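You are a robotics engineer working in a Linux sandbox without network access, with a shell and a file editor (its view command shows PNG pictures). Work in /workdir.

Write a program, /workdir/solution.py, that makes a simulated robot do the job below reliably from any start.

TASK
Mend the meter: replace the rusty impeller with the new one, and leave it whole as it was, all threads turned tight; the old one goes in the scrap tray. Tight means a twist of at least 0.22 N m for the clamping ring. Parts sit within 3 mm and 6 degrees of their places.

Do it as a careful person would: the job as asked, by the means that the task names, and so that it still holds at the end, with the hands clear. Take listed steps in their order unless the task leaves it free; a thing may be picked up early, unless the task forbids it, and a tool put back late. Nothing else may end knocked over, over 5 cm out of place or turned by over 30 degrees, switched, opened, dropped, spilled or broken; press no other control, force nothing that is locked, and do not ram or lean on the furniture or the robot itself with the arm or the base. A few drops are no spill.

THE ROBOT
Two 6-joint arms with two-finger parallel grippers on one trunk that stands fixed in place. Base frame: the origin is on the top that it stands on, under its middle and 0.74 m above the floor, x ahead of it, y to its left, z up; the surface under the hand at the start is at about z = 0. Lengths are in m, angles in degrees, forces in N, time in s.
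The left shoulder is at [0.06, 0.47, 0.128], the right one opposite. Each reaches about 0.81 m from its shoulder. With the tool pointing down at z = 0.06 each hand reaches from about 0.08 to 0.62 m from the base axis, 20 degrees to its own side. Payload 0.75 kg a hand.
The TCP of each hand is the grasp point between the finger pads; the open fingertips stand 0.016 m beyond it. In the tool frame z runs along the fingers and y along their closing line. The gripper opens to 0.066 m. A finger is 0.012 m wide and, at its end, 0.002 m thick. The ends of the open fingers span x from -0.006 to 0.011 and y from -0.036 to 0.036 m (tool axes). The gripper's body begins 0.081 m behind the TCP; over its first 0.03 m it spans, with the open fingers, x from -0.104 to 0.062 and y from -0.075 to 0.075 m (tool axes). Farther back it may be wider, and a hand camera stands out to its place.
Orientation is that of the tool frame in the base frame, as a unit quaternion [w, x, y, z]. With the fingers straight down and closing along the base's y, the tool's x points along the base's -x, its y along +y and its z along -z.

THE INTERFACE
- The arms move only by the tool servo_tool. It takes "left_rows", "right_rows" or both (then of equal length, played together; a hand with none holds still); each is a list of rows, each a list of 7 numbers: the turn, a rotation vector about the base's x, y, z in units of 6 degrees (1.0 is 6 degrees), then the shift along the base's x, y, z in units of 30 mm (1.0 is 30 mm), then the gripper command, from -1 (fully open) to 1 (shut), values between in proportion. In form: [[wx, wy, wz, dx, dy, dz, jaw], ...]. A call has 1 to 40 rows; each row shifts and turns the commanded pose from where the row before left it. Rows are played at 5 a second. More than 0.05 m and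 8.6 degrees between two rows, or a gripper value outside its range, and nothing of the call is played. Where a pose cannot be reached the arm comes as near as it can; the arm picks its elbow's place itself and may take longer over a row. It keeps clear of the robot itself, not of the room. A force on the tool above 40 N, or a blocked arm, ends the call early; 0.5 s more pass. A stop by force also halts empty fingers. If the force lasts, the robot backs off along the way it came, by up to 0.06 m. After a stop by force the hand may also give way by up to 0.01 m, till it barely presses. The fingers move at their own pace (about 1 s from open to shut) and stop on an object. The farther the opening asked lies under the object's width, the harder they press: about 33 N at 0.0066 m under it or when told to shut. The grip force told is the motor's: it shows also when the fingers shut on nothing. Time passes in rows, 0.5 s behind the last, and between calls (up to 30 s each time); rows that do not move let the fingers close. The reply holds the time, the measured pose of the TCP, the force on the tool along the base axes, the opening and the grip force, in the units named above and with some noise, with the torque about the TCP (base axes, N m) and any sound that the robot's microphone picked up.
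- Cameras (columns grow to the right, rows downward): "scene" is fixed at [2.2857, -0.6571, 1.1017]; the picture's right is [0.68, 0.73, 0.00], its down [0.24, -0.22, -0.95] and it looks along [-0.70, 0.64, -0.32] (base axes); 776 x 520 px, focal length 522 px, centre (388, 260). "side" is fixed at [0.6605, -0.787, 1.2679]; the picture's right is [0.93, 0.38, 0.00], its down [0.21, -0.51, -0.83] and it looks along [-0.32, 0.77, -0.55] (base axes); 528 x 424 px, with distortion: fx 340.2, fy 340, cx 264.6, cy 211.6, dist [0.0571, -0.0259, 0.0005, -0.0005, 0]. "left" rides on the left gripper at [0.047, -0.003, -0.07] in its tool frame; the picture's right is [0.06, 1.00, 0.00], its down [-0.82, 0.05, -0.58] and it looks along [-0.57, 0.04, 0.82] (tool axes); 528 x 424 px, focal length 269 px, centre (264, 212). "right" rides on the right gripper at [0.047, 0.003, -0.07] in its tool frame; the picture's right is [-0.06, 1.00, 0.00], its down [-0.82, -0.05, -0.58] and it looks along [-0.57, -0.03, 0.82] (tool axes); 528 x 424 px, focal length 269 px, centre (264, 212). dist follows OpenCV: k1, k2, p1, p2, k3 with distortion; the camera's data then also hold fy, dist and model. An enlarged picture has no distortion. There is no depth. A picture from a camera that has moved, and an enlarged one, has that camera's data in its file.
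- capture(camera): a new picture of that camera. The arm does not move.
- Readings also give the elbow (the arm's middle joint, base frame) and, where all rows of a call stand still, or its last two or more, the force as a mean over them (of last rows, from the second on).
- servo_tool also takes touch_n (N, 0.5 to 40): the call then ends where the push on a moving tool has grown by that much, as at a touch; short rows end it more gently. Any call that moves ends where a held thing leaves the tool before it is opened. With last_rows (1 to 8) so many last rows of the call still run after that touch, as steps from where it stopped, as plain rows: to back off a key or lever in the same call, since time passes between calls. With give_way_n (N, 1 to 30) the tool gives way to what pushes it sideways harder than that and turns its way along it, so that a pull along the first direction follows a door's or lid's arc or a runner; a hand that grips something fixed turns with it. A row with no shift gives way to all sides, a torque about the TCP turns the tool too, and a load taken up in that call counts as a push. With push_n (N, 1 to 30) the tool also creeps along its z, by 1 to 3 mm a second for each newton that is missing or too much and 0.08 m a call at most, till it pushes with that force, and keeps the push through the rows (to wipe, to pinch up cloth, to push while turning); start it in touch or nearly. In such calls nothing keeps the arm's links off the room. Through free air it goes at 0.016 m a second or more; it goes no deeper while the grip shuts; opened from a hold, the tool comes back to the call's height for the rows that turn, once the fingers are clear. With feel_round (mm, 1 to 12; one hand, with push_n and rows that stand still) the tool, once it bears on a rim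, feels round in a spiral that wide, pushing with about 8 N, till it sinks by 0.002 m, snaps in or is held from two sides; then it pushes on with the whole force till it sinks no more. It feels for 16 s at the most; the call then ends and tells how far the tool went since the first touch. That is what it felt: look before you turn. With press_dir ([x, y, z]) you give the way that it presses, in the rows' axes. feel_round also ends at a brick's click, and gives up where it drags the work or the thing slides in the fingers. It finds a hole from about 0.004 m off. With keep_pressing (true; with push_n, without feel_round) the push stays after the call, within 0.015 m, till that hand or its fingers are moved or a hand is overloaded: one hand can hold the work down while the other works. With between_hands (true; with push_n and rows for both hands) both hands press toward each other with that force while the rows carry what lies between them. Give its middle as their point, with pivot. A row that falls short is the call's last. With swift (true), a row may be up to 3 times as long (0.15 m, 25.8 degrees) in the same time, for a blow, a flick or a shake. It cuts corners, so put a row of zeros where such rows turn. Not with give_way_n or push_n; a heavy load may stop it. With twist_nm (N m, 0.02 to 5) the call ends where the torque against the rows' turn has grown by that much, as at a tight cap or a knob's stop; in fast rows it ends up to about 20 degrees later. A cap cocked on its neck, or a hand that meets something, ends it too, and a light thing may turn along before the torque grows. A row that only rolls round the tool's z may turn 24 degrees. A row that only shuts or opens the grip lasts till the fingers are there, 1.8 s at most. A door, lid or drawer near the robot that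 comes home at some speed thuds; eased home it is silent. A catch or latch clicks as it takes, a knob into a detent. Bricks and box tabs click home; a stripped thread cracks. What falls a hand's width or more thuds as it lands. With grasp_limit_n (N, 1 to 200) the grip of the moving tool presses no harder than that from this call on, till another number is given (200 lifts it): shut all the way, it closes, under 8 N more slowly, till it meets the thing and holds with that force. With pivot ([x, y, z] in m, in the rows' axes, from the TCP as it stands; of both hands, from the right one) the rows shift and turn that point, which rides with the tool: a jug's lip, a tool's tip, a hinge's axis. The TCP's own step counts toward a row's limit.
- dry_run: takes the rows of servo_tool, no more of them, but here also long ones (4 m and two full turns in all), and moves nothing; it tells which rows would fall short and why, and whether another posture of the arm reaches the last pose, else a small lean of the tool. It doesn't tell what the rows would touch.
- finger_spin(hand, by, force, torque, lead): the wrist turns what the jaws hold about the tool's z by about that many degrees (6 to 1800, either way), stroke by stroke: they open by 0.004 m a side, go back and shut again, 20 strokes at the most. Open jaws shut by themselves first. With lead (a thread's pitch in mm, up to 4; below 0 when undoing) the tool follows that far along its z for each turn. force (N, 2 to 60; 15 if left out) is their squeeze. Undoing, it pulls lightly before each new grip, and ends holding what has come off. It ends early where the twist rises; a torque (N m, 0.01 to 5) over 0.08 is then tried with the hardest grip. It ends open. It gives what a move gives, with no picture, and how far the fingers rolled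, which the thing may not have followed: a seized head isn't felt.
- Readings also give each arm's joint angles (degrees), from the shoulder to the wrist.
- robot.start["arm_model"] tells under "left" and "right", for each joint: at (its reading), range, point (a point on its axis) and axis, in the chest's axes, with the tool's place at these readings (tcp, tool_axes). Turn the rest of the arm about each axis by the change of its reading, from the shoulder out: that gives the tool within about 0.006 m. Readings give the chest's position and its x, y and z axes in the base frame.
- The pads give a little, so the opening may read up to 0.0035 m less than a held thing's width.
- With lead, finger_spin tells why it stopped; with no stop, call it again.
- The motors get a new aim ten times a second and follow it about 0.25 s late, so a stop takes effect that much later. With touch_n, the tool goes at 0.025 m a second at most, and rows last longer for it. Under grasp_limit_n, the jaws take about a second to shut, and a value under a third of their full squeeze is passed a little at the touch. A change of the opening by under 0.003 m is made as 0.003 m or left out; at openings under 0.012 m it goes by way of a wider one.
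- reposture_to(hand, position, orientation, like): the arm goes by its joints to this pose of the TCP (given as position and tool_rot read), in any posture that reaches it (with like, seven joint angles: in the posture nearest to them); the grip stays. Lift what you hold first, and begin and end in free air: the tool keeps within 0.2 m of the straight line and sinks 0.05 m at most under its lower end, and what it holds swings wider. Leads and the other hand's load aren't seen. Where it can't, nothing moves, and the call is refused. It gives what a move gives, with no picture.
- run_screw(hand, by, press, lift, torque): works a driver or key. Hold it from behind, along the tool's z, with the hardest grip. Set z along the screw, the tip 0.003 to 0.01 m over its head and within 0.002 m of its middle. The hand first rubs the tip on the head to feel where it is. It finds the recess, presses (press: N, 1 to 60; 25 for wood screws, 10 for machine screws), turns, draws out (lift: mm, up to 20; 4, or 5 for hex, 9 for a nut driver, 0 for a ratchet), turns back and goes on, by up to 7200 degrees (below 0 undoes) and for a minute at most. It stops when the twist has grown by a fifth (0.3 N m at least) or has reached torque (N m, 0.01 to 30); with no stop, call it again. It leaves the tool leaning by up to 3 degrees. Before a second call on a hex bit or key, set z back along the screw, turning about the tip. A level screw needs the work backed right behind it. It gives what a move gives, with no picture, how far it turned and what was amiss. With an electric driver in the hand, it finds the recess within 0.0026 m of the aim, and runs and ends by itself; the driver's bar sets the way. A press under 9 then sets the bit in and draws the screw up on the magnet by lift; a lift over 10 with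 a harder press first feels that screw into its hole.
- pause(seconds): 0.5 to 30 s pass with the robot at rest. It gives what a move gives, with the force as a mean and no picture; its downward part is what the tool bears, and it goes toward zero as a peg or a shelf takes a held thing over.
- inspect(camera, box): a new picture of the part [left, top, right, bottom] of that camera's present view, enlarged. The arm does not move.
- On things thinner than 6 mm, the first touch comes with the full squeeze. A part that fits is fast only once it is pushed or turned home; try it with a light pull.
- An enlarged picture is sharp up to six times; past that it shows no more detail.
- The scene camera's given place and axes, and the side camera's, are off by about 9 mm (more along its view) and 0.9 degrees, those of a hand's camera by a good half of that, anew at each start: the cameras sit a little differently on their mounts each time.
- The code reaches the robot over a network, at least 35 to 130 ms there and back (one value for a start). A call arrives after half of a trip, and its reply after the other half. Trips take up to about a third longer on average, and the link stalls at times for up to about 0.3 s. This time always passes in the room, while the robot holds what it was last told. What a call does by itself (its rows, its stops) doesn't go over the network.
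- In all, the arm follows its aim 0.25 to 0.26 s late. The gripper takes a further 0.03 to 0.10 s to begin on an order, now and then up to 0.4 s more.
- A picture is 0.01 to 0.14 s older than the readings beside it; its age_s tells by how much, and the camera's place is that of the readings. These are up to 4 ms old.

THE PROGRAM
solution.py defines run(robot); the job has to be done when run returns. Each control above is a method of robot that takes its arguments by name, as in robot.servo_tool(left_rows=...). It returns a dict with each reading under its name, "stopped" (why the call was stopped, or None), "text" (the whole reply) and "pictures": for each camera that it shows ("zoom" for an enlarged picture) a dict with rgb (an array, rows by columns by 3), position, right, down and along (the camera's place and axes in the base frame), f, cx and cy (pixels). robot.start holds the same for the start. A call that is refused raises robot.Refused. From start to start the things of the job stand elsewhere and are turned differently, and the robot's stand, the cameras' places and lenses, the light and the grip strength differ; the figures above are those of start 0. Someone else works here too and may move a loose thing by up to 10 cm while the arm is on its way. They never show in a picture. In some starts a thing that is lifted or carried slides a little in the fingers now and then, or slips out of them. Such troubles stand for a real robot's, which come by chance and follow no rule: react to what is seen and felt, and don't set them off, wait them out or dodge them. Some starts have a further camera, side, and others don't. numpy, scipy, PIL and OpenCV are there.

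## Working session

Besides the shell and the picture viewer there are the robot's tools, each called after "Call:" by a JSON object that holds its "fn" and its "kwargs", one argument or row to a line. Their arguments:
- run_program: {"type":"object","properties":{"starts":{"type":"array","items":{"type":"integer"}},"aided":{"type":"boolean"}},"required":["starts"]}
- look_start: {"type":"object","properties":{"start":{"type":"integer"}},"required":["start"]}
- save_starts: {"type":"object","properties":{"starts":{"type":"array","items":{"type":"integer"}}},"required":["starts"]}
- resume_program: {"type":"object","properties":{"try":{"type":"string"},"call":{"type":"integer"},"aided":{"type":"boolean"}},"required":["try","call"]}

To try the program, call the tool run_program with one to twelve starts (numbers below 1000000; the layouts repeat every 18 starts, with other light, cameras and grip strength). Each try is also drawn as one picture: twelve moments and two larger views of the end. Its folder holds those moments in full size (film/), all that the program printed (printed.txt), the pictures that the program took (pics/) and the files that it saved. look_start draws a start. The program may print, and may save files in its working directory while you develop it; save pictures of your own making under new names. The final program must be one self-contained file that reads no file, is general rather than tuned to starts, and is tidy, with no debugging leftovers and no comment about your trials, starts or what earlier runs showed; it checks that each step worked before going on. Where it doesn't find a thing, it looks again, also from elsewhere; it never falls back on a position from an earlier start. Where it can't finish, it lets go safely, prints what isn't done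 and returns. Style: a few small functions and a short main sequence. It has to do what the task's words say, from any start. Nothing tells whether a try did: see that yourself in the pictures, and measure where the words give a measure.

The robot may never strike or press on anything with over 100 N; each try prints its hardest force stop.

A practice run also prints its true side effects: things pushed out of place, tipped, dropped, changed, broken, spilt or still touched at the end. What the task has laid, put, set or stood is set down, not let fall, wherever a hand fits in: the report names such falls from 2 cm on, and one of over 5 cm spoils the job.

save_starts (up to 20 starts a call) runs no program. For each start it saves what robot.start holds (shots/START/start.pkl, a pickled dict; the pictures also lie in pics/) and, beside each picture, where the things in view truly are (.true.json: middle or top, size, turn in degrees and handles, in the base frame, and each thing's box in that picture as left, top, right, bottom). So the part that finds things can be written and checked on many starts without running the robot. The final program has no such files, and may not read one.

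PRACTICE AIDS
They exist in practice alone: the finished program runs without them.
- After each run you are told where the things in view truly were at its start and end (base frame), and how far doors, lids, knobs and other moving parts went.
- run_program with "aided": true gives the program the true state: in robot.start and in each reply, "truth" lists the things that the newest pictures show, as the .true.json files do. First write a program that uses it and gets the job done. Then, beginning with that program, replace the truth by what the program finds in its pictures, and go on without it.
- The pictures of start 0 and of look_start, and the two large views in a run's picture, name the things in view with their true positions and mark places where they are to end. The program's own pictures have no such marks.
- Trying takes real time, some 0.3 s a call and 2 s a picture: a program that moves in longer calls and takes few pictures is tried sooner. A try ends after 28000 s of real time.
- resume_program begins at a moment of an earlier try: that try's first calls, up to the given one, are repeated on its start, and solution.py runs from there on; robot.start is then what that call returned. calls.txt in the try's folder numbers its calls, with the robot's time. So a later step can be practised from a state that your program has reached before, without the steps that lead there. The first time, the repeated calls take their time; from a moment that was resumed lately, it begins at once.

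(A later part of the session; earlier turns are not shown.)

```bash
cd /workdir && cat src/40_arm.py src/60_handling.py
```

```text
# ------------------------------------------------------------------- the arms

JOINTS = [0, 1, 3, 4, 5, 6]
SAG = 0.01
HAND_LENGTH = 0.2
REACH = 0.594
LEAST_BEND = 30 * DEG
WRIST_RANGE = 150 * DEG
ERROR_SPREAD = np.r_[np.full(6, 3 * DEG), np.repeat([1.5 * MM, 0.4 * DEG, 4 * MM, 0.6 * DEG], 3)]
ERROR_NOISE = np.repeat([0.5 * MM, 0.12 * DEG], 3)


class Chain:
    """The kinematics of one arm."""

    def __init__(self, model, chest):
        self.at = np.radians(model["at"])[JOINTS]
        self.points = np.array(model["point"])[JOINTS] + chest
        self.axes = np.array(model["axis"])[JOINTS]
        self.axes /= norm(self.axes)[:, None]
        tool_axes = Rotation.from_matrix(np.transpose(model["tool_axes"])).as_matrix()
        self.tool = Pose(model["tcp"] + chest, tool_axes)
        self.shoulder = self.points[1]

    def forward(self, joints):
        """The tool's pose and its Jacobian."""
        link, axes, points = upright([0, 0]), [], []
        for axis, point, spin in zip(self.axes, self.points, turn(self.axes * (joints - self.at)[:, None])):
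            axes.append(link.R @ axis)
            points.append(link.place(point))
            link = link @ Pose(point - spin @ point, spin)
        tool = link @ self.tool
        return tool, np.vstack([np.cross(axes, tool.p - np.array(points)).T, np.transpose(axes)])

    def inverse(self, pose, joints):
        """The joint angles for a pose, or for the nearest one that leaves the elbow bent."""
        stretch = pose.place(-HAND_LENGTH * UP) - self.shoulder
        pose = Pose(pose.p - stretch * max(0, 1 - REACH / norm(stretch)), pose.R)
        joints = np.r_[joints[:2], max(joints[2], LEAST_BEND), joints[3:]]
        for _ in range(30):
            tool, jacobian = self.forward(joints)
            change = np.linalg.solve(jacobian, tool.step_to(pose))
            joints = joints + change / max(1, abs(change).max() / 0.5)
            if abs(change).max() < 1e-4:
                return joints
        raise Trouble("a place lies out of the arm's reach")

    def bearing(self, xy):
        return np.arctan2(xy[1] - self.shoulder[1], xy[0] - self.shoulder[0])

    def overreach(self, point):
        """How far a place lies beyond where the tool can point down; below zero within."""
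        return apart(point, self.shoulder) - np.sqrt(REACH ** 2 - (point[2] + HAND_LENGTH - self.shoulder[2]) ** 2)


class Arm:
    """One arm with its gripper and camera. Its poses are true ones, not readings."""

    def __init__(self, robot, name, bench):
        self.robot, self.name, self.bench = robot, name, bench
        self.chain = Chain(robot.start["arm_model"][name], np.array(robot.start["chest position"]))
        self.side = np.sign(self.chain.shoulder[1])
        self.lag = np.zeros(6)
        self.views, self.model, self.residue = [], np.zeros(len(ERROR_SPREAD)), np.zeros(6)
        self.jaw, self.part, self.hold, self.sounds = -1.0, None, None, []
        self.read(robot.start)
        self.command = pointing_down(self.told.p, self.told.p[2] + SAG, self.told.yaw)
        self.mount = self.told_mount = self.told.inverse() @ View(robot.start["pictures"][name]).told
        self.wood = WOOD_TINT

    def call(self, control, **arguments):
        try:
            return control(**arguments)
        except self.robot.Refused as refusal:
            raise Mishap(f"the robot refused a call: {refusal}") from None

    def read(self, reply):
        w, x, y, z = reply[self.name + "_tool_rot"]
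        self.told = Pose(np.array(reply[self.name + "_position"]), Rotation.from_quat([x, y, z, w]).as_matrix())
        self.joints = self.chain.inverse(self.told, np.radians(reply[self.name + "_joint angles"])[JOINTS])
        self.opening = reply[self.name + "_grip_width"]
        self.force = np.array(reply[self.name + "_force"])
        self.twist = reply[self.name + "_moment"][2]
        short = "out of reach" in reply.get("text", "")
        self.stopped = reply.get("stopped") or ("the arm cannot get there" if short else None)
        self.sounds.append(reply.get("heard") or "")

    def error_terms(self, joints):
        """How offsets of the joints, of the tool and of the arm's foot displace the tool."""
        tool, jacobian = self.chain.forward(joints)
        foot = np.eye(6)
        foot[:3, 3:] = np.cross(np.eye(3), tool.p - self.chain.shoulder).T
        return np.hstack([jacobian, np.kron(np.eye(2), tool.R), foot]) * ERROR_SPREAD

    def learn(self, views):
        """Refit the model of the readings' error, with more views that have been located."""
        self.views += views
        terms = np.vstack([view.terms / ERROR_NOISE[:, None] for view in self.views])
        errors = np.array([view.tool.step_to(view.pose @ self.mount.inverse()) for view in self.views])
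        normal = terms.T @ terms + np.eye(len(self.model))
        self.model = np.linalg.solve(normal, terms.T @ (errors / ERROR_NOISE).ravel())
        self.residue = errors[-1] - self.views[-1].terms @ self.model

    def error(self, joints):
        away = joints - self.views[-1].joints if self.views else 0
        closeness = np.exp(-norm(away / np.array([0.4, 0.4, 0.6, 0.4, 0.8, 2.0])) ** 2)
        return self.error_terms(joints) @ self.model + closeness * self.residue

    @property
    def pose(self):
        return self.told.nudged(self.error(self.joints))

    def picture(self):
        """A picture from the hand, posed by the error model."""
        view = View(self.call(self.robot.capture, camera=self.name)["pictures"][self.name])
        view.joints, view.terms = self.joints, self.error_terms(self.joints)
        view.tool = view.told @ self.told_mount.inverse()
        self.develop(view)
        return view

    def develop(self, view):
        view.pose = view.tool.nudged(self.error(view.joints)) @ self.mount
        view.clear = 1 - finger_shadow(view, self.mount, self.opening)
        balance(view, self.wood)

    def look(self):
        """A picture from the hand, located on the bench; it tells the arm where it is."""
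        view = self.picture()
        factors = self.bench.link(view, 0.03) + self.bench.bolt_factors(view, 6 * MM)
        if factors:
            adjust([view], factors + [near(view, np.repeat([4 * MM, 1.5 * DEG], 3))])
            self.learn([view])
        whole = copy.copy(view)
        view.rgb = view.light = view.tint = view.wood = view.clear = None
        return whole

    def joints_for(self, pose, joints):
        for _ in range(2):
            told = pose.nudged(-self.error(joints))
            back = max(self.chain.overreach(told.p), 0) * heading(self.chain.bearing(told.p))
            joints = self.chain.inverse(Pose(told.p - back, told.R), joints)
        return joints

    def wrist(self, pose):
        """How far the wrist is rolled from its middle at a pose."""
        return wrap(pose.yaw - self.chain.bearing(pose.p))

    def path(self, target, speed):
        """Joint angles, one set a row, along a straight way that the wrist can roll."""
        start = self.pose
        rolls = [self.wrist(pose) + self.chain.bearing(pose.p) for pose in (start, target)]
        roll = (rolls[1] - rolls[0]) * UP
        lean = turn_vector(turn(-roll) @ target.R @ start.R.T)
        lean = lean * (norm(lean) > 0.4 * DEG)
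        count = int(np.ceil(max(norm(target.p - start.p) / (0.2 * speed), (norm(roll) + norm(lean)) / (7 * DEG), 1)))
        path = [self.joints]
        for share in np.arange(1, count + 1) / count:
            pose = Pose(start.p + share * (target.p - start.p), turn(share * roll) @ turn(share * lean) @ start.R)
            path.append(self.joints_for(pose, path[-1]))
        return path

    def play(self, aims, **options):
        """Send joint aims as rows; the first is the aim that the arm already has."""
        sag = self.chain.inverse(Pose(self.chain.forward(aims[0])[0].p + SAG * UP, self.command.R), aims[0]) - aims[0]
        poses = [self.chain.forward(aims[0] + sag)[0]]
        for before, after in zip(aims, aims[1:]):
            step = self.chain.forward(before)[0].step_to(self.chain.forward(after)[0])
            count = 1 + int(max(norm(step[:3]) / 0.045, norm(step[3:]) / (8.2 * DEG)))
            poses += [self.chain.forward(aim + sag)[0] for aim in np.linspace(before, after, count + 1)[1:]]
        for first in range(0, len(poses) - 1, 40):
            batch = poses[first:first + 41]
            rows = [self.row(before, after) for before, after in zip(batch, batch[1:])]
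            self.read(self.call(self.robot.servo_tool, **{self.name + "_rows": rows}, **options))
            self.command = self.told if self.stopped else batch[-1]
            self.lag = self.lag * (not self.stopped)
            if self.stopped and "torque grew" in self.stopped:
                return
            if self.stopped:
                raise Mishap(self.stopped.split(";")[0])

    def row(self, before, after):
        step = before.step_to(after)
        return [*(step[3:] / (6 * DEG)).tolist(), *(step[:3] / 0.03).tolist(), self.jaw]

    def fits_at(self, pose):
        """Whether the hand can stand at a pose without meeting the robot itself."""
        told = self.chain.forward(self.joints_for(pose, self.path(pose, 1.0)[-1]))[0]
        reply = self.call(self.robot.dry_run, **{self.name + "_rows": [self.row(self.command, told)]})
        return "no clear posture" not in reply["text"]

    def lead(self, change):
        """How far the aims must lead the joints, against their friction, after a change of these."""
        friction = np.array([0.25, 1.48 * apart(self.told.p, self.chain.shoulder), 0.43, 0, 0, 0]) * DEG
        self.lag = np.clip(self.lag + 10 * change, -friction, friction)
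        return self.lag

    def glide(self, target, speed=0.15):
        """One straight move."""
        path = self.path(target, speed)
        aims = [path[0] + self.lag]
        self.play(aims + [after + self.lead(after - before) for before, after in zip(path, path[1:])])

    def descend(self, target, stride=0.015):
        """Come down on a pose in ever shorter steps, each correcting the last, unless something is in the way."""
        for _ in range(16):
            height = self.pose.p[2] - target.p[2]
            if height < 2 * MM:
                return
            step = min(height / 2, stride) if height > 7 * MM else height
            self.glide(target.raised(height - step), 2.6 * step)
            if self.pose.p[2] - target.p[2] > height - step + 2 * MM and self.force[2] > 6.5:
                return

    def rise(self, z):
        """Go straight up to a height, slowly at first, and stand the tool upright there."""
        start = self.pose
        if z - start.p[2] > 0.03:
            self.glide(start.raised(0.02), 0.04)
        if z - start.p[2] > 4 * MM:
            self.glide(pointing_down(start.p, z, start.yaw), 0.12)

    def push(self, force, rows=5):
        """Creep down, or ease up, till the tool bears with a force."""
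        self.lead(np.linalg.solve(self.chain.forward(self.joints)[1], np.r_[-0.005 * UP, 0, 0, 0]))
        self.play([self.joints] * (rows + 1), push_n=force, press_dir=[0, 0, -1])

    def roll(self, angle, step=8 * DEG, **options):
        """Turn the wrist alone; above zero is anticlockwise from above."""
        count = int(np.ceil(abs(angle) / step))
        sense = np.sign(self.chain.forward(self.joints)[1][5, 5])
        self.play(np.linspace(self.joints, self.joints + sense * angle * np.eye(6)[5], count + 1), **options)

    def set_opening(self, opening):
        jaw = float(1 - 2 * min(opening / FULL_OPENING, 1))
        if jaw != self.jaw:
            self.jaw = jaw
            self.play([self.joints] * 3)

    @property
    def load(self):
        """The pose of the part in the hand."""
        return self.pose @ self.hold

    def holds(self, part):
        return self.jaw == 1 and abs(self.opening - part.width) < 4 * MM


# -------------------------------------------------------- picking and placing

TRAVEL_HEIGHT = 0.15
HEADROOM = 0.028
TRAY_FLOOR = 4 * MM
LIGHT_PUSH = 3


def take_hold(shop, arm, part, grip, height=TRAVEL_HEIGHT):
    """Close the hand on a part, looking on the way down; `grip` is the hand's pose on it."""
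    arm.set_opening(part.opening)
    heights = [0.035, 0] if shop.in_meter(part) else [0.06, 0.03, 0]
    shop.travel(arm, (part.pose @ grip).raised(heights[0]), height)
    for height in heights[1:]:
        view = arm.look()
        if not shop.in_meter(part):
            sight(view, part)
        elif part.name == "register" and part.dial is None:
            part.dial = read_dial(view, part.pose)
        arm.descend((part.pose @ grip).raised(height))
    if norm(arm.pose.p - part.pose.p) > 5 * MM:
        raise Mishap(f"the fingers do not get down round the {part.name}")
    arm.set_opening(0)
    if not arm.holds(part):
        raise Mishap(f"the fingers missed the {part.name}")
    hold = arm.pose.inverse() @ part.pose
    arm.part, arm.hold = part, Pose(hold.p * [1, 0, 1], hold.R)


def sight(view, part):
    """Correct the pose of a part that stands free."""
    before, pose = part.pose, fit_part(view, part, part.pose, (14, 14, 0))
    if pose is None:
        raise Mishap(f"the {part.name} is not where it was")
    part.pose = pose
    if abs(wrap(pose.yaw - before.yaw)) > 20 * DEG:
        raise Mishap(f"the {part.name} has been turned")


def check_hold(arm):
    """Look where the hand is and how the part now sits in it; return the view."""
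    view, part = arm.look(), arm.part
    if not arm.holds(part):
        raise Mishap(f"the {part.name} slipped out")
    tool = view.pose @ arm.mount.inverse()
    square = pointing_down(arm.hold.p * [1, 0, 1], arm.hold.p[2], 0)
    pose = fit_part(view, part, tool @ square, (14, 1.5, 16), (0, 16))
    if pose:
        spin = (square.inverse() @ arm.hold).yaw if part.dial is None else 0
        arm.hold = tool.inverse() @ pose @ upright((0, 0), yaw=spin)
    return view


def shows_under(arm, view, goal, mask):
    """Whether the mask covers the place where the held part is to stand, as far as it shows."""
    part, held = arm.part, arm.load.inverse()
    radius = max(part.drums[0, 0], 0.02) + 0.01
    points = np.vstack([circle(share * radius, goal.p[2] - part.grip) for share in (0.3, 0.65, 1)]) + goal.p * [1, 1, 0]
    seen = part.shows(held.place(points), held.place(view.pose.p)) & (view.sample(view.clear, points[None])[0] > 0)
    return seen.sum() < 10 or view.sample(mask.astype(np.float32), points[None])[0][seen].mean() > 0.7


def lower(shop, arm, goal):
    """Carry the held part to a pose and bear on it lightly there."""
    part = arm.part
    carry = part.entry + HEADROOM
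    into_meter = apart(goal.p, shop.bench.pose.p) < 0.01
    into_tray = in_box(goal.p, shop.tray, TRAY_SIZE)
    shop.travel(arm, (goal @ arm.hold.inverse()).raised(carry - goal.p[2]), carry)
    view = check_hold(arm)
    if into_tray and not shows_under(arm, view, goal, coloured(view, "red")):
        shop.tray = None
        raise Mishap("the scrap tray is not where it was")
    if not into_meter and not into_tray and not shows_under(arm, view, goal, view.wood):
        shop.blocked.append(goal.p)
        raise Mishap(f"the place for the {part.name} is taken")
    if into_meter:
        arm.descend((goal @ arm.hold.inverse()).raised(part.entry + 6 * MM - goal.p[2]))
    else:
        arm.glide((goal @ arm.hold.inverse()).raised(0.035), 0.1)
    check_hold(arm)
    arm.descend(goal @ arm.hold.inverse(), 8 * MM if into_meter else 15 * MM)
    arm.push(LIGHT_PUSH)
    if into_meter:
        settle(arm, goal)
    if not arm.holds(part) or arm.load.p[2] - goal.p[2] > 8 * MM:
        raise Mishap(f"the {part.name} does not go down")
    part.pose = arm.load


def settle(arm, goal):
    """Where the held part has landed on a rim, look and slide it off into its seat."""
    def seated():
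        return max(arm.load.p[2] - goal.p[2], apart(arm.load.p, goal.p)) < 2.5 * MM

    for aside in [0, *circle(1.3 * MM, 0, 4)]:
        if arm.part.name == "ring" or not seated():
            check_hold(arm)
        if seated():
            return
        aim = Pose(goal.p + aside, goal.R) @ arm.hold.inverse()
        arm.glide(aim.raised(arm.load.p[2] - goal.p[2]), 0.01)
        if arm.load.p[2] - goal.p[2] > 6 * MM:
            arm.descend(aim, 8 * MM)
        arm.push(LIGHT_PUSH)
    raise Mishap(f"the {arm.part.name} does not go into its seat")


def let_go(arm, height=0.035):
    arm.set_opening(arm.part.opening)
    arm.part = None
    arm.rise(arm.pose.p[2] + height)


def confirm(shop, arm, part, goal):
    """See that a part which has been let go stands upright, and in the meter just at its seat."""
    pose = fit_part(arm.look(), part, upright(part.pose.p, goal.p[2], part.pose.yaw), (8, 8, 0), (8, 8))
    if pose is None or pose.tilt > 6 * DEG:
        raise Mishap(f"the {part.name} does not stand upright")
    part.pose = upright(pose.p, goal.p[2], pose.yaw)
    if shop.in_meter(part) and apart(pose.p, goal.p) > 3 * MM:
        raise Mishap(f"the {part.name} is not in its seat")


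# ----------------------------------------------------- the ring and the hood

THREAD_DEPTH = 3 * MM
AIMED_TWIST = 0.42
LEAST_TWIST = 0.3


def regrip(shop, arm, ring, wrist):
    """Grip the ring anew, with the wrist rolled to a given angle."""
    if arm.part:
        let_go(arm)
    yaw = arm.chain.bearing(ring.pose.p) + wrist - ring.pose.yaw
    take_hold(shop, arm, ring, pointing_down((0, 0), 0, yaw), max(arm.pose.p[2], 0.11))


def count_turns(shop, ring, angle):
    """Note that the ring has been turned on its thread; above zero is anticlockwise."""
    ring.turns -= angle / (2 * np.pi)
    ring.pose = shop.seat(ring).raised(THREAD_DEPTH * np.clip(1 - ring.turns / THREAD_TURNS, 0, 1))


def comes_away(arm):
    """Whether what the hand holds follows a light pull."""
    start = arm.pose
    arm.glide(start.raised(0.016), 0.03)
    return arm.pose.p[2] - start.p[2] > 8 * MM


def unscrew(shop, arm, ring):
    """Turn the ring till it comes away."""
    shop.travel(arm, pointing_down(ring.pose.p, 0.13, arm.chain.bearing(ring.pose.p) - WRIST_RANGE), TRAVEL_HEIGHT)
    for _ in range(8):
        regrip(shop, arm, ring, -WRIST_RANGE)
        start = arm.wrist(arm.pose)
        arm.roll(2 * WRIST_RANGE, twist_nm=1.0 if ring.turns > THREAD_TURNS - 0.2 else 0.25)
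        count_turns(shop, ring, arm.wrist(arm.pose) - start)
        if ring.turns < 0.1 and comes_away(arm):
            ring.turns = 0
            return
    raise Trouble("the ring does not come off")


def turn_on(arm, loose):
    """One clockwise stroke, in small steps wherever the twist rises; whether the ring came tight."""
    for _ in range(6):
        arm.roll(-WRIST_RANGE - arm.wrist(arm.pose), 5 * DEG, twist_nm=0.15)
        if not arm.stopped:
            loose.append(arm.twist)
            break
        twists = [0]
        while len(twists) < 19 and max(twists) < AIMED_TWIST and arm.wrist(arm.pose) > -WRIST_RANGE - 15 * DEG:
            arm.roll(-1.5 * DEG)
            twists.append(arm.twist - np.median(loose))
        if max(twists) >= LEAST_TWIST:
            return True
        if arm.wrist(arm.pose) < -WRIST_RANGE + 10 * DEG:
            break
    return False


def screw_on(shop, arm, ring):
    """Run the held ring down its thread till it is tight."""
    loose = [0.15]
    for stroke in range(7):
        start = arm.wrist(arm.pose)
        tight = turn_on(arm, loose)
        count_turns(shop, ring, arm.wrist(arm.pose) - start)
        if not arm.holds(ring):
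            raise Mishap("the ring slipped out")
        if tight and ring.turns > THREAD_TURNS - 0.75:
            return
        let_go(arm)
        if tight:
            raise Mishap("the ring jams on its thread")
        if stroke == 0:
            confirm(shop, arm, ring, ring.pose)
        regrip(shop, arm, ring, WRIST_RANGE)
    let_go(arm)
    raise Mishap("the ring does not catch its thread")


def snap_on(arm):
    """Press the held hood down ever harder till it snaps home, and ease off."""
    for force in range(15, 34, 6):
        if not any("snap" in sound for sound in arm.sounds):
            arm.push(force, 8)
    arm.push(1, 8)
    if not any("snap" in sound for sound in arm.sounds):
        raise Mishap("the hood does not snap home")
```

```bash
cd /workdir && cat src/50_survey.py src/65_fallen.py src/70_main.py
```

```text
# ------------------------------------------------------- what is where on the bench

CELL = 3 * MM
CELLS = grid((0.15, 0.0), 0.51, CELL)
HIGH = 0.32
TRUNK_RADIUS = 0.06
METER_SIZE = np.array([0.215, 0.096])
PIPES_SIZE = np.array([0.2, 0.04])
TRAY_SIZE = np.array([0.13, 0.11])
GRIPPER_OUTLINE = np.array([[x, y, 0] for x in (-0.104, -0.05, 0, 0.065) for y in (-0.075, 0, 0.075)])
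LEANING_OUTLINE = np.array([[x, y, 0] for x in np.arange(-0.135, 0.19, 0.035) for y in (-0.07, -0.035, 0, 0.035, 0.07)])


def chart(views, mask_of, z):
    """Each cell of the bench, raised to z: 1 where the views show a mask, -1 where not, 0 if unseen."""
    votes = weights = 0
    for view in views:
        weight = view.sample(view.clear.astype(np.float32), CELLS + z * UP) / norm(CELLS - view.pose.p) ** 4
        votes = votes + weight * (2 * view.sample(mask_of(view).astype(np.float32), CELLS + z * UP) - 1)
        weights = weights + weight
    return (votes / (weights + 0.5)).astype(np.float32)


def contrast(votes, inside, around):
    """How much more the votes say yes inside a shape than around it, from -1 to 1."""
    return cv2.filter2D(votes, -1, inside / inside.sum() - around / around.sum()) / 2


def in_box(points, pose, size):
    return (abs(pose.inverse().place(points)[..., :2]) < size / 2).all(axis=-1)


def find_box(votes, size, weight=1.0):
    """The pose of the box of a given size that the votes show best, or None."""
    patch, best = grid((0, 0), 45 * CELL, CELL), (0.35, None)
    for yaw in np.arange(0, np.pi, 3 * DEG):
        inside, wider = (in_box(patch, upright([0, 0], yaw=yaw), size + margin) for margin in (0, 0.03))
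        scores = weight * contrast(votes, inside, wider & ~inside)
        if scores.max() > best[0]:
            best = scores.max(), upright(CELLS.reshape(-1, 3)[scores.argmax()], yaw=yaw)
    return best[1]


def find_meter(views):
    blue = blur(chart(views, lambda view: coloured(view, "blue"), 0.08) > 0, 8)
    return find_box(-chart(views, lambda view: view.wood, 0.012), METER_SIZE, np.minimum(blue / 0.2, 1))


def find_tray(views):
    return find_box(chart(views, lambda view: coloured(view, "red"), 0.015), TRAY_SIZE)


def distance_from(mask):
    return cv2.distanceTransform((~mask).astype(np.uint8), cv2.DIST_L2, 5) * CELL


def box_distance(pose, size):
    return distance_from(in_box(CELLS, pose, size))


def at_cells(values, points):
    index = np.clip((points - CELLS[0, 0]) / CELL, 0, len(CELLS) - 1).round().astype(int)
    return values[index[..., 1], index[..., 0]]


class Shop:
    """The arms, the parts, and what is known of the bench."""

    def __init__(self, robot):
        self.bench = Bench()
        self.arms = [Arm(robot, name, self.bench) for name in ("left", "right")]
        self.parts = make_parts()
        self.tray = None
        self.room = norm(CELLS) - TRUNK_RADIUS
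        self.blocked = []
        self.working = None

    def seat(self, part):
        return self.bench.pose.raised(part.seat)

    def in_meter(self, part):
        return apart(part.pose.p, self.bench.pose.p) < 0.01

    def map_room(self, views):
        """Note how far each cell is from the bench's edges and from whatever else may be tall."""
        wood = np.any([chart([view], lambda each: cv2.erode(each.wood, disc(1)), 0.0) > 0.5 for view in views], axis=0)
        low = in_box(CELLS, self.bench.pose, METER_SIZE + 0.06) | in_box(CELLS, self.tray, TRAY_SIZE + 0.05)
        self.room = distance_from(cv2.morphologyEx((~wood & ~low).astype(np.uint8), cv2.MORPH_OPEN, disc(8)) > 0)

    def others(self, part):
        return [other for other in self.parts if other.name != part.name and other.pose]

    def clearance(self, part):
        """How far each cell is from everything but a given part."""
        clear = [self.room, box_distance(self.bench.pose, METER_SIZE), box_distance(self.tray, TRAY_SIZE)]
        return np.min(clear + [apart(CELLS, other.pose.p) - other.drums[0, 0] for other in self.others(part)], axis=0)

    def sightings(self, views, part, count=3):
        """The likeliest places of a part: its colour, best with wood all round."""
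        radius, z = (17 * MM, 14 * MM) if part.vaned else (part.drums[0, 0], part.drums[0, 2] + part.grip)
        away = norm(grid((0, 0), 18 * CELL, CELL))
        inside, around = away < radius, (away > radius + 10 * MM) & (away < radius + 25 * MM)
        meter, tray = in_box(CELLS, self.bench.pose, METER_SIZE + 0.01), in_box(CELLS, self.tray, TRAY_SIZE + 0.01)
        known = meter if part.colour == "slate" else in_box(CELLS, self.bench.pose, PIPES_SIZE)
        known = known | (norm(CELLS) < TRUNK_RADIUS) | (apart(CELLS, self.bench.pose.p) < 0.035)
        for other in self.others(part):
            known |= apart(CELLS, other.pose.p) < other.width / 2 + 0.01
        stuff = (1 - chart(views, lambda view: view.wood, z)) / 2 * ~known
        colour = (1 + chart(views, lambda view: coloured(view, part.colour), z)) / 2 * stuff
        filled = cv2.filter2D(colour, -1, inside / inside.sum())
        crowded = cv2.filter2D(2 * colour + stuff * ~(meter | tray) / 2, -1, around / around.sum())
        scores = np.minimum(filled, 0.45 + 0.1 * filled) - crowded
        scores *= (scores > 0.1) * np.where(meter | tray, 0.3, 1) * (norm(CELLS) > TRUNK_RADIUS + radius)
        if part.pose:
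            scores /= 1 + (apart(CELLS, part.pose.p) / 0.25) ** 4
        places = []
        while len(places) < count and scores.max() > 0:
            places.append(CELLS.reshape(-1, 3)[scores.argmax()])
            scores[apart(CELLS, places[-1]) < 0.04] = 0
        return places

    def likely_places(self, part, views):
        """Places in someone's reach where a part seems to be; when they run out, more are sought from elsewhere."""
        offered = []
        for seen in self.outlooks(views):
            for place in self.sightings(seen, part):
                if self.picker(part, place) and all(apart(place, old) > 0.015 for old in offered):
                    offered.append(place)
                    yield place
        raise Trouble(f"the {part.name} is nowhere to be seen")

    def free_spot(self, part, arms):
        """A place on bare bench, near the meter and in easy reach of the given arms."""
        meter = self.bench.pose
        others = [other.pose.p for other in self.others(part)] + self.blocked
        way = [at_cells(self.room, CELLS + share * (meter.p - CELLS)) for share in np.linspace(0, 0.8, 9)]
        spare = [self.room - 0.11, np.min(way, axis=0) - 0.08, apart(CELLS, meter.p) - 0.12,
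                 box_distance(meter, METER_SIZE) - 0.055, box_distance(self.tray, TRAY_SIZE) - 0.055]
        spare += [apart(CELLS, place) - 0.085 for place in others]
        reach = np.array([apart(CELLS, arm.chain.shoulder) for arm in arms])
        spare = np.min([*spare, *(3 * (0.53 - reach)), *(reach - 0.23)], axis=0)
        effort = 0.05 * apart(CELLS, meter.p) + 0.2 * np.maximum(reach.max(axis=0) - 0.46, 0)
        best = (np.minimum(spare, 0.03) - effort).argmax()
        if spare.flat[best] < -0.02:
            raise Trouble(f"there is no free place for the {part.name}")
        return upright(CELLS.reshape(-1, 3)[best], part.grip, part.pose.yaw)

    def turning_place(self, part, arm):
        """A pose of the hand on open bench where it can lean far to both sides of its arm."""
        def merit(hand):
            way = at_cells(self.room, np.linspace(part.pose.p, hand.p, 9)[2:]).min()
            spare = np.minimum(at_cells(clear, hand.place(LEANING_OUTLINE)), 0.03)
            return spare.min() + spare.mean() + min(way, 0.08) - 0.04 * apart(hand.p, part.pose.p)

        clear = np.minimum(self.clearance(part), norm(CELLS) - 2 * TRUNK_RADIUS)
        bearings = np.clip(arm.chain.bearing(part.pose.p) + np.arange(-90, 91, 3) * DEG, -150 * DEG, 150 * DEG)
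        hands = [pointing_down(arm.chain.shoulder + reach * heading(bearing), 0, bearing + side * 90 * DEG)
                 for reach in np.arange(0.3, 0.49, 0.02) for bearing in bearings for side in (-1, 1)]
        return max(hands, key=merit)

    def grip_for(self, arm, part, *places):
        """A pose of the hand on a part: the fingers off its neighbours, the gripper off tall things at all places."""
        def cost(grip):
            hands = [place @ grip for place in places]
            rolls = abs(np.array([arm.wrist(hand) for hand in hands]))
            room = at_cells(self.room, np.array([hand.place(GRIPPER_OUTLINE) for hand in hands]))
            crowding = np.maximum(0.01 - at_cells(clear, hands[0].place(fingers)), 0).sum() * (not self.in_meter(part))
            return np.maximum(0.03 - room, 0).sum() + 3 * crowding + (0.01 * rolls + (rolls > WRIST_RANGE)).sum()

        def fits(hand):
            inward = hand.p * [1, 1, 0] / norm(hand.p[:2])
            return norm(hand.p[:2]) > 0.2 or arm.fits_at(Pose(hand.p - 0.01 * (inward + UP), hand.R))

        clear = self.clearance(part)
        fingers = [[0, side * (part.opening / 2 + out), 0] for side in (-1, 1) for out in (5 * MM, 20 * MM)]
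        for grip in sorted((pointing_down((0, 0), 0, yaw) for yaw in np.arange(0, 360, 15) * DEG), key=cost):
            if all(fits(place @ grip) for place in places):
                return grip
        raise Trouble("the hand does not fit in beside the robot's trunk")

    def arm_for(self, *poses, margin=0.012):
        """The arm that reaches all the poses best, or None."""
        arm = min(self.arms, key=lambda arm: max(arm.chain.overreach(pose.p) for pose in poses))
        return arm if max(arm.chain.overreach(pose.p) for pose in poses) < -margin else None

    def picker(self, part, place):
        """The arm that can pick a part up at a place, if only at full stretch, or None."""
        return self.arm_for(upright(place, part.grip), margin=0)

    def roomy(self, point):
        """The nearest place where a hand can roll freely."""
        if at_cells(self.room, point) > 0.115:
            return point
        return CELLS.reshape(-1, 3)[np.where(self.room > 0.125, apart(CELLS, point), 9).argmin()]

    def travel(self, arm, target, height):
        """Take a hand to a pose by way of a height that clears the things on the bench."""
        def far(one, other):
            return apart(one.p, other.p) > 0.015 or abs(arm.wrist(one) - arm.wrist(other)) > 10 * DEG

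        if far(arm.pose, target):
            arm.rise(height)
            start, z = arm.pose, max(height, arm.pose.p[2])
            places = self.roomy(start.p), self.roomy(target.p), target.p
            for place, yaw in zip(places, (start.yaw, target.yaw, target.yaw)):
                if far(arm.pose, pointing_down(place, z, yaw)):
                    arm.glide(pointing_down(place, z, yaw))
        arm.glide(target, 0.12)

    def make_way(self, working=None):
        """Park every arm but the working one high up on its own side."""
        self.working = working
        for arm in self.arms:
            place = (0.3, 0.45 * arm.side)
            if arm is not working and apart(arm.pose.p, place) > 0.03:
                self.travel(arm, pointing_down(place, HIGH, arm.chain.bearing(place)), HIGH)

    def sweep(self, arm, place, z, take=Arm.picture):
        """Six pictures all round from one place."""
        way = 1 if arm.wrist(arm.pose) < 0 else -1
        self.travel(arm, pointing_down(place, z, arm.chain.bearing(place) - way * WRIST_RANGE), z)
        if arm.part is None:
            arm.set_opening(FULL_OPENING)
        views = [take(arm)]
        for _ in range(5):
            arm.roll(way * 60 * DEG)
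            views.append(take(arm))
        return views

    def outlooks(self, views):
        """The given views of the bench, and then ever more of them from other places."""
        yield views
        for x, y in (0.34, 0.16), (0.34, -0.16), (0.16, 0.26), (0.16, -0.26):
            arm = self.arms[y < 0]
            self.make_way(arm)
            views = views + self.sweep(arm, (x, y), HIGH)
            yield views


def calibrate(shop):
    """Look round with both hands and fit their cameras; return the views and their factors."""
    for arm in shop.arms:
        arm.rise(HIGH)
        arm.glide(pointing_down((0.22, 0.22 * arm.side), HIGH, arm.pose.yaw))
    sweeps = [shop.sweep(arm, arm.pose.p, HIGH) for arm in shop.arms]
    factors = []
    for arm, views in zip(shop.arms, sweeps):
        arm.wood, arm.mount = wood_tint(views), calibrate_mount(views, arm.mount)
        for view in views:
            arm.develop(view)
            factors += shop.bench.link(view, 0.1) + [near(view, np.repeat([6 * MM, 6 * DEG], 3))]
    adjust(sweeps[0] + sweeps[1], factors)
    for arm, views in zip(shop.arms, sweeps):
        arm.learn(views)
    return sweeps[0] + sweeps[1], factors


def measure_meter(shop, views, factors):
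    """Fix the meter's pose, and the scale of the map, on the bolts of its base plate."""
    bench = shop.bench
    arm = shop.arm_for(bench.pose.raised(0.13))
    if arm is None:
        raise Trouble("the meter is out of reach")
    shop.make_way(arm)
    close, bolts = [], []
    for z, across in (0.22, 90), (0.22, -90), (0.17, 90), (0.17, -90), (0.2, 0), (0.2, 180):
        pose = pointing_down(bench.pose.p, z, bench.pose.yaw + across * DEG)
        roll = np.clip(arm.wrist(pose), -WRIST_RANGE, WRIST_RANGE)
        shop.travel(arm, pointing_down(pose.p, z, arm.chain.bearing(pose.p) + roll), z)
        close.append(arm.picture())
        links = bench.link(close[-1], 0.04) + [near(close[-1], np.repeat([6 * MM, 3 * DEG], 3))]
        adjust(close[-1:], links)
        arm.learn(close[-1:])
        factors, bolts = factors + links, bolts + bench.bolt_factors(close[-1], 14 * MM)
        if len(bolts) >= 6:
            break
    else:
        raise Trouble("the bolts of the meter's base plate do not show")
    adjust(views + close + [bench], factors + bolts + [near(bench, [0.05, 0.05, 1e-5, 1e-5, 1e-5, 0.3])])
    for arm in shop.arms:
        arm.learn([])


def survey(shop):
    """Find the meter, the scrap tray and the new impeller."""
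    views, factors = calibrate(shop)
    for seen in shop.outlooks(views):
        meter, shop.tray = find_meter(seen), find_tray(seen)
        if meter and shop.tray:
            break
    else:
        raise Trouble("the meter or the scrap tray is nowhere to be seen")
    shop.bench.pose = meter
    shop.map_room(seen)
    measure_meter(shop, views, factors)
    for part in shop.parts[:-1]:
        part.pose = shop.seat(part)
    new = shop.parts[-1]
    new.pose = upright(next(shop.likely_places(new, seen)), new.grip)


# ------------------------------------------------- parts that are lost or fallen

PINCH = Pose(np.array([3, 0, 8]) * MM, np.eye(3))
PIPE_TOPS = [[-0.065, 0, 0.045], [0.065, 0, 0.045]]
LEAN_BACK, LEAN_OVER = 38 * DEG, -52 * DEG


def places_to_search(shop, arm, part):
    """Where a lost part may lie: back in the meter, on top of it or of its pipes, or about the bench."""
    tops = [[0, 0, part.seat - part.grip], [0, 0, part.entry - part.grip]]
    tops += PIPE_TOPS if part.name in ("ring", "register") else []
    if shop.in_meter(part) or apart(arm.pose.p, shop.bench.pose.p) < 0.1:
        yield from shop.bench.pose.place(tops)
    yield from shop.likely_places(part, shop.sweep(arm, shop.roomy(arm.pose.p), 0.2))


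def search(shop, arm, part):
    """Look from all sides at one place after another till a part shows; the arm there, and the part as it lies."""
    fallen, last = part.fallen(), None
    for place in places_to_search(shop, arm, part):
        if last is None or apart(place, last) > (0.07 if place[2] else 0.02):
            arm, last = shop.picker(part, place), place
            shop.make_way(arm)
            views = shop.sweep(arm, shop.roomy(place), TRAVEL_HEIGHT, Arm.look)
        around = circle(0.04, 0.02)[None] + place
        clear = [view for view in views if view.sample(view.clear, around).mean() > 0.8]
        fallen.pose = fit_fallen(clear[::1 + len(clear) // 5], fallen, place) if clear else None
        if fallen.pose:
            return arm, fallen


def pinching(waist, yaw, lean):
    """The pose of a leaning hand with its fingertips at a fallen part's waist, clear of the bench."""
    return pointing_down(waist, max(waist[2], 10 * MM), yaw) @ leaning(lean) @ PINCH.inverse()


def pinch(arm, fallen, yaw, lean, aside=0.0):
    """Close the fingertips on a fallen part's waist, coming from above or from one side."""
    hand = pinching(fallen.pose.p, yaw, lean)
    arm.descend(Pose(hand.p + aside * heading(yaw), hand.R))
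    if arm.pose.p[2] > hand.p[2] + 12 * MM:
        raise Mishap(f"the fingers do not get down round the fallen {fallen.name}")
    arm.glide(hand, 0.03)
    arm.set_opening(0)
    if not arm.holds(fallen):
        raise Mishap(f"the fingers missed the fallen {fallen.name}")


def set_down(shop, arm, fallen, spot, tilt, lean):
    """Lean the hand, lower the pinched part till it bears on the bench at a tilt, and let it go."""
    hand = pinching(fallen.resting(spot.p, tilt, spot.yaw).p, spot.yaw, lean)
    shop.travel(arm, hand.raised(0.025), TRAVEL_HEIGHT)
    arm.descend(hand)
    arm.push(LIGHT_PUSH)
    arm.set_opening(fallen.opening)
    return (arm.pose @ PINCH).p * [1, 1, 0]


def lift_fallen(shop, arm, fallen):
    """Pick up a fallen part from straight above, with the closing line across its axis."""
    axis, bearing = fallen.pose.R[:, 2], arm.chain.bearing(fallen.pose.p)
    yaw = bearing + np.clip(wrap(np.arctan2(axis[1], axis[0]) - bearing), -168 * DEG, 168 * DEG)
    if abs(axis[2]) > np.cos(6 * DEG):
        yaw = shop.grip_for(arm, fallen, upright(fallen.pose.p, fallen.pose.p[2])).yaw
    aside = 0.025 * abs(axis[2]) * (fallen.opening - fallen.width < 6 * MM)
    arm.set_opening(fallen.opening)
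    shop.travel(arm, pinching(fallen.pose.p + aside * heading(yaw), yaw, 0).raised(0.05), TRAVEL_HEIGHT)
    arm.look()
    pinch(arm, fallen, yaw, 0, aside)
    arm.rise(TRAVEL_HEIGHT)


def stand_up(shop, arm, fallen):
    """Carry a fallen part to open bench and tip it upright, a quarter turn a grip; where it then stands."""
    spot, tilt, lean = shop.turning_place(fallen, arm), fallen.pose.tilt, 0
    lift_fallen(shop, arm, fallen)
    while True:
        least = tilt - lean + LEAN_OVER
        rest = 0 if least < 35 * DEG else fallen.lying if least < fallen.lying + 10 * DEG else np.pi
        place = set_down(shop, arm, fallen, spot, max(rest, least), max(rest - tilt + lean, LEAN_OVER))
        if rest == 0:
            arm.rise(TRAVEL_HEIGHT)
            return place
        tilt, lean, guess = rest, LEAN_BACK, fallen.resting(place, rest, spot.yaw)
        arm.glide(arm.pose.raised(0.012), 0.04)
        arm.glide(pinching(guess.p, spot.yaw, lean).raised(0.014))
        fallen.pose = fit_part(arm.look(), fallen, guess, (10, 10, 10), (8, 8)) or guess
        pinch(arm, fallen, spot.yaw, lean)
        arm.glide(arm.pose.raised(0.025), 0.04)


def find_again(shop, arm, part):
    """Find a part that is not where it should be, and stand it up if it has fallen over."""
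    arm, fallen = search(shop, arm, part)
    top = fallen.pose.place((part.grip - fallen.grip) * UP)
    in_meter = apart(top, shop.bench.pose.p) < 0.01
    if fallen.pose.tilt > (16 if in_meter else 7) * DEG:
        top, in_meter = stand_up(shop, arm, fallen) + part.grip * UP, False
    part.pose = upright(top, top[2] if in_meter or top[2] > part.grip + 6 * MM else part.grip, part.pose.yaw)
    part.turns *= in_meter


# -------------------------------------------------------------------- the job

def pick(shop, arm, part, goal):
    shop.make_way(arm)
    if part.name == "ring" and shop.in_meter(part):
        unscrew(shop, arm, part)
    else:
        take_hold(shop, arm, part, shop.grip_for(arm, part, part.pose, goal))
    arm.rise(part.entry + HEADROOM)
    if arm.pose.p[2] < part.entry + 5 * MM:
        raise Mishap(f"the {part.name} sticks")


def put(shop, arm, part, goal):
    """Set the held part down at a goal, and make it fast if that is its seat."""
    into_meter = apart(goal.p, shop.bench.pose.p) < 0.01
    arm.sounds.clear()
    if part.name == "ring":
        wrist = WRIST_RANGE if into_meter else 0
        hand = pointing_down(goal.p, 0, arm.chain.bearing(goal.p) + wrist)
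        lower(shop, arm, upright(goal.p, goal.p[2] + THREAD_DEPTH * into_meter, (hand @ arm.hold).yaw))
    else:
        lower(shop, arm, goal)
    if into_meter and part.name == "ring":
        screw_on(shop, arm, part)
    if into_meter and part.name == "hood":
        snap_on(arm)
    let_go(arm, 0.045)
    confirm(shop, arm, part, goal)


def recover(shop, part):
    """After a mishap, get clear with the part still in hand, or find it again."""
    arm = shop.working
    if arm.part and (part.turns or not arm.holds(part)):
        arm.part = None
    if arm.part is None:
        arm.set_opening(max(part.opening, arm.opening))
    arm.rise(TRAVEL_HEIGHT)
    if shop.tray is None:
        views = shop.sweep(arm, shop.roomy(arm.pose.p), 0.2)
        shop.tray = next(filter(None, map(find_tray, shop.outlooks(views))), None)
        if shop.tray is None:
            raise Trouble("the scrap tray is nowhere to be seen")
    if arm.part is None:
        find_again(shop, arm, part)


def move(shop, part, goal):
    """Take a part to its goal, or else to where the other arm can reach it; whether it got there."""
    high = [upright(pose.p, part.entry + HEADROOM) for pose in (part.pose, goal)]
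    arm = next((arm for arm in shop.arms if arm.part), None) or shop.arm_for(*high) or shop.picker(part, part.pose.p)
    if arm is None:
        raise Trouble(f"the {part.name} is out of reach")
    direct = arm.chain.overreach(high[1].p) < 0
    goal = goal if direct else shop.free_spot(part, shop.arms)
    if arm.part is None:
        pick(shop, arm, part, goal)
    put(shop, arm, part, goal)
    return direct


def bring(shop, part, choose_goal):
    """Move a part to its goal, trying again after each mishap."""
    upset = False
    for _ in range(8):
        try:
            if upset:
                recover(shop, part)
            upset = False
            if move(shop, part, choose_goal()):
                return
        except Mishap as mishap:
            print("Trying again:", mishap)
            upset = True
    raise Trouble(f"the {part.name} could not be moved")


def lay_aside(shop, part):
    def spot():
        meter = shop.bench.pose.raised(0.13)
        return shop.free_spot(part, [shop.arm_for(meter, upright(part.pose.p, 0.13)) or shop.arm_for(meter)])

    bring(shop, part, spot)


def scrap(shop, part):
    bring(shop, part, lambda: upright(shop.tray.p, TRAY_FLOOR + part.grip, part.pose.yaw))


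def refit(shop, part):
    bring(shop, part, lambda: upright(shop.bench.pose.p, part.seat, part.pose.yaw) if part.vaned else shop.seat(part))


def withdraw(shop):
    """Set down whatever is still held, and take the hands clear."""
    for _ in range(4):
        try:
            for arm in filter(lambda arm: arm.part, shop.arms):
                if arm.holds(arm.part) and not arm.part.turns:
                    lower(shop, arm, shop.free_spot(arm.part, [arm]))
                let_go(arm)
            return shop.make_way()
        except Trouble as trouble:
            print("The hands are not yet clear:", trouble)


def plan(shop):
    """The steps of the job in their order, each an action and a part."""
    *cover, rusty, new = shop.parts
    steps = [(lay_aside, part) for part in cover] + [(scrap, rusty)]
    return steps + [(refit, part) for part in [new] + cover[::-1]]


def run(robot):
    shop = Shop(robot)
    steps = plan(shop)
    try:
        survey(shop)
        while steps:
            action, part = steps[0]
            action(shop, part)
            steps.pop(0)
        print("The meter is mended.")
    except Trouble as trouble:
        undone = [f"{action.__name__.replace('_', ' ')} the {part.name}" for action, part in steps]
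        print(f"Stopped: {trouble}. Still to do: {', '.join(undone)}.")
    withdraw(shop)
```

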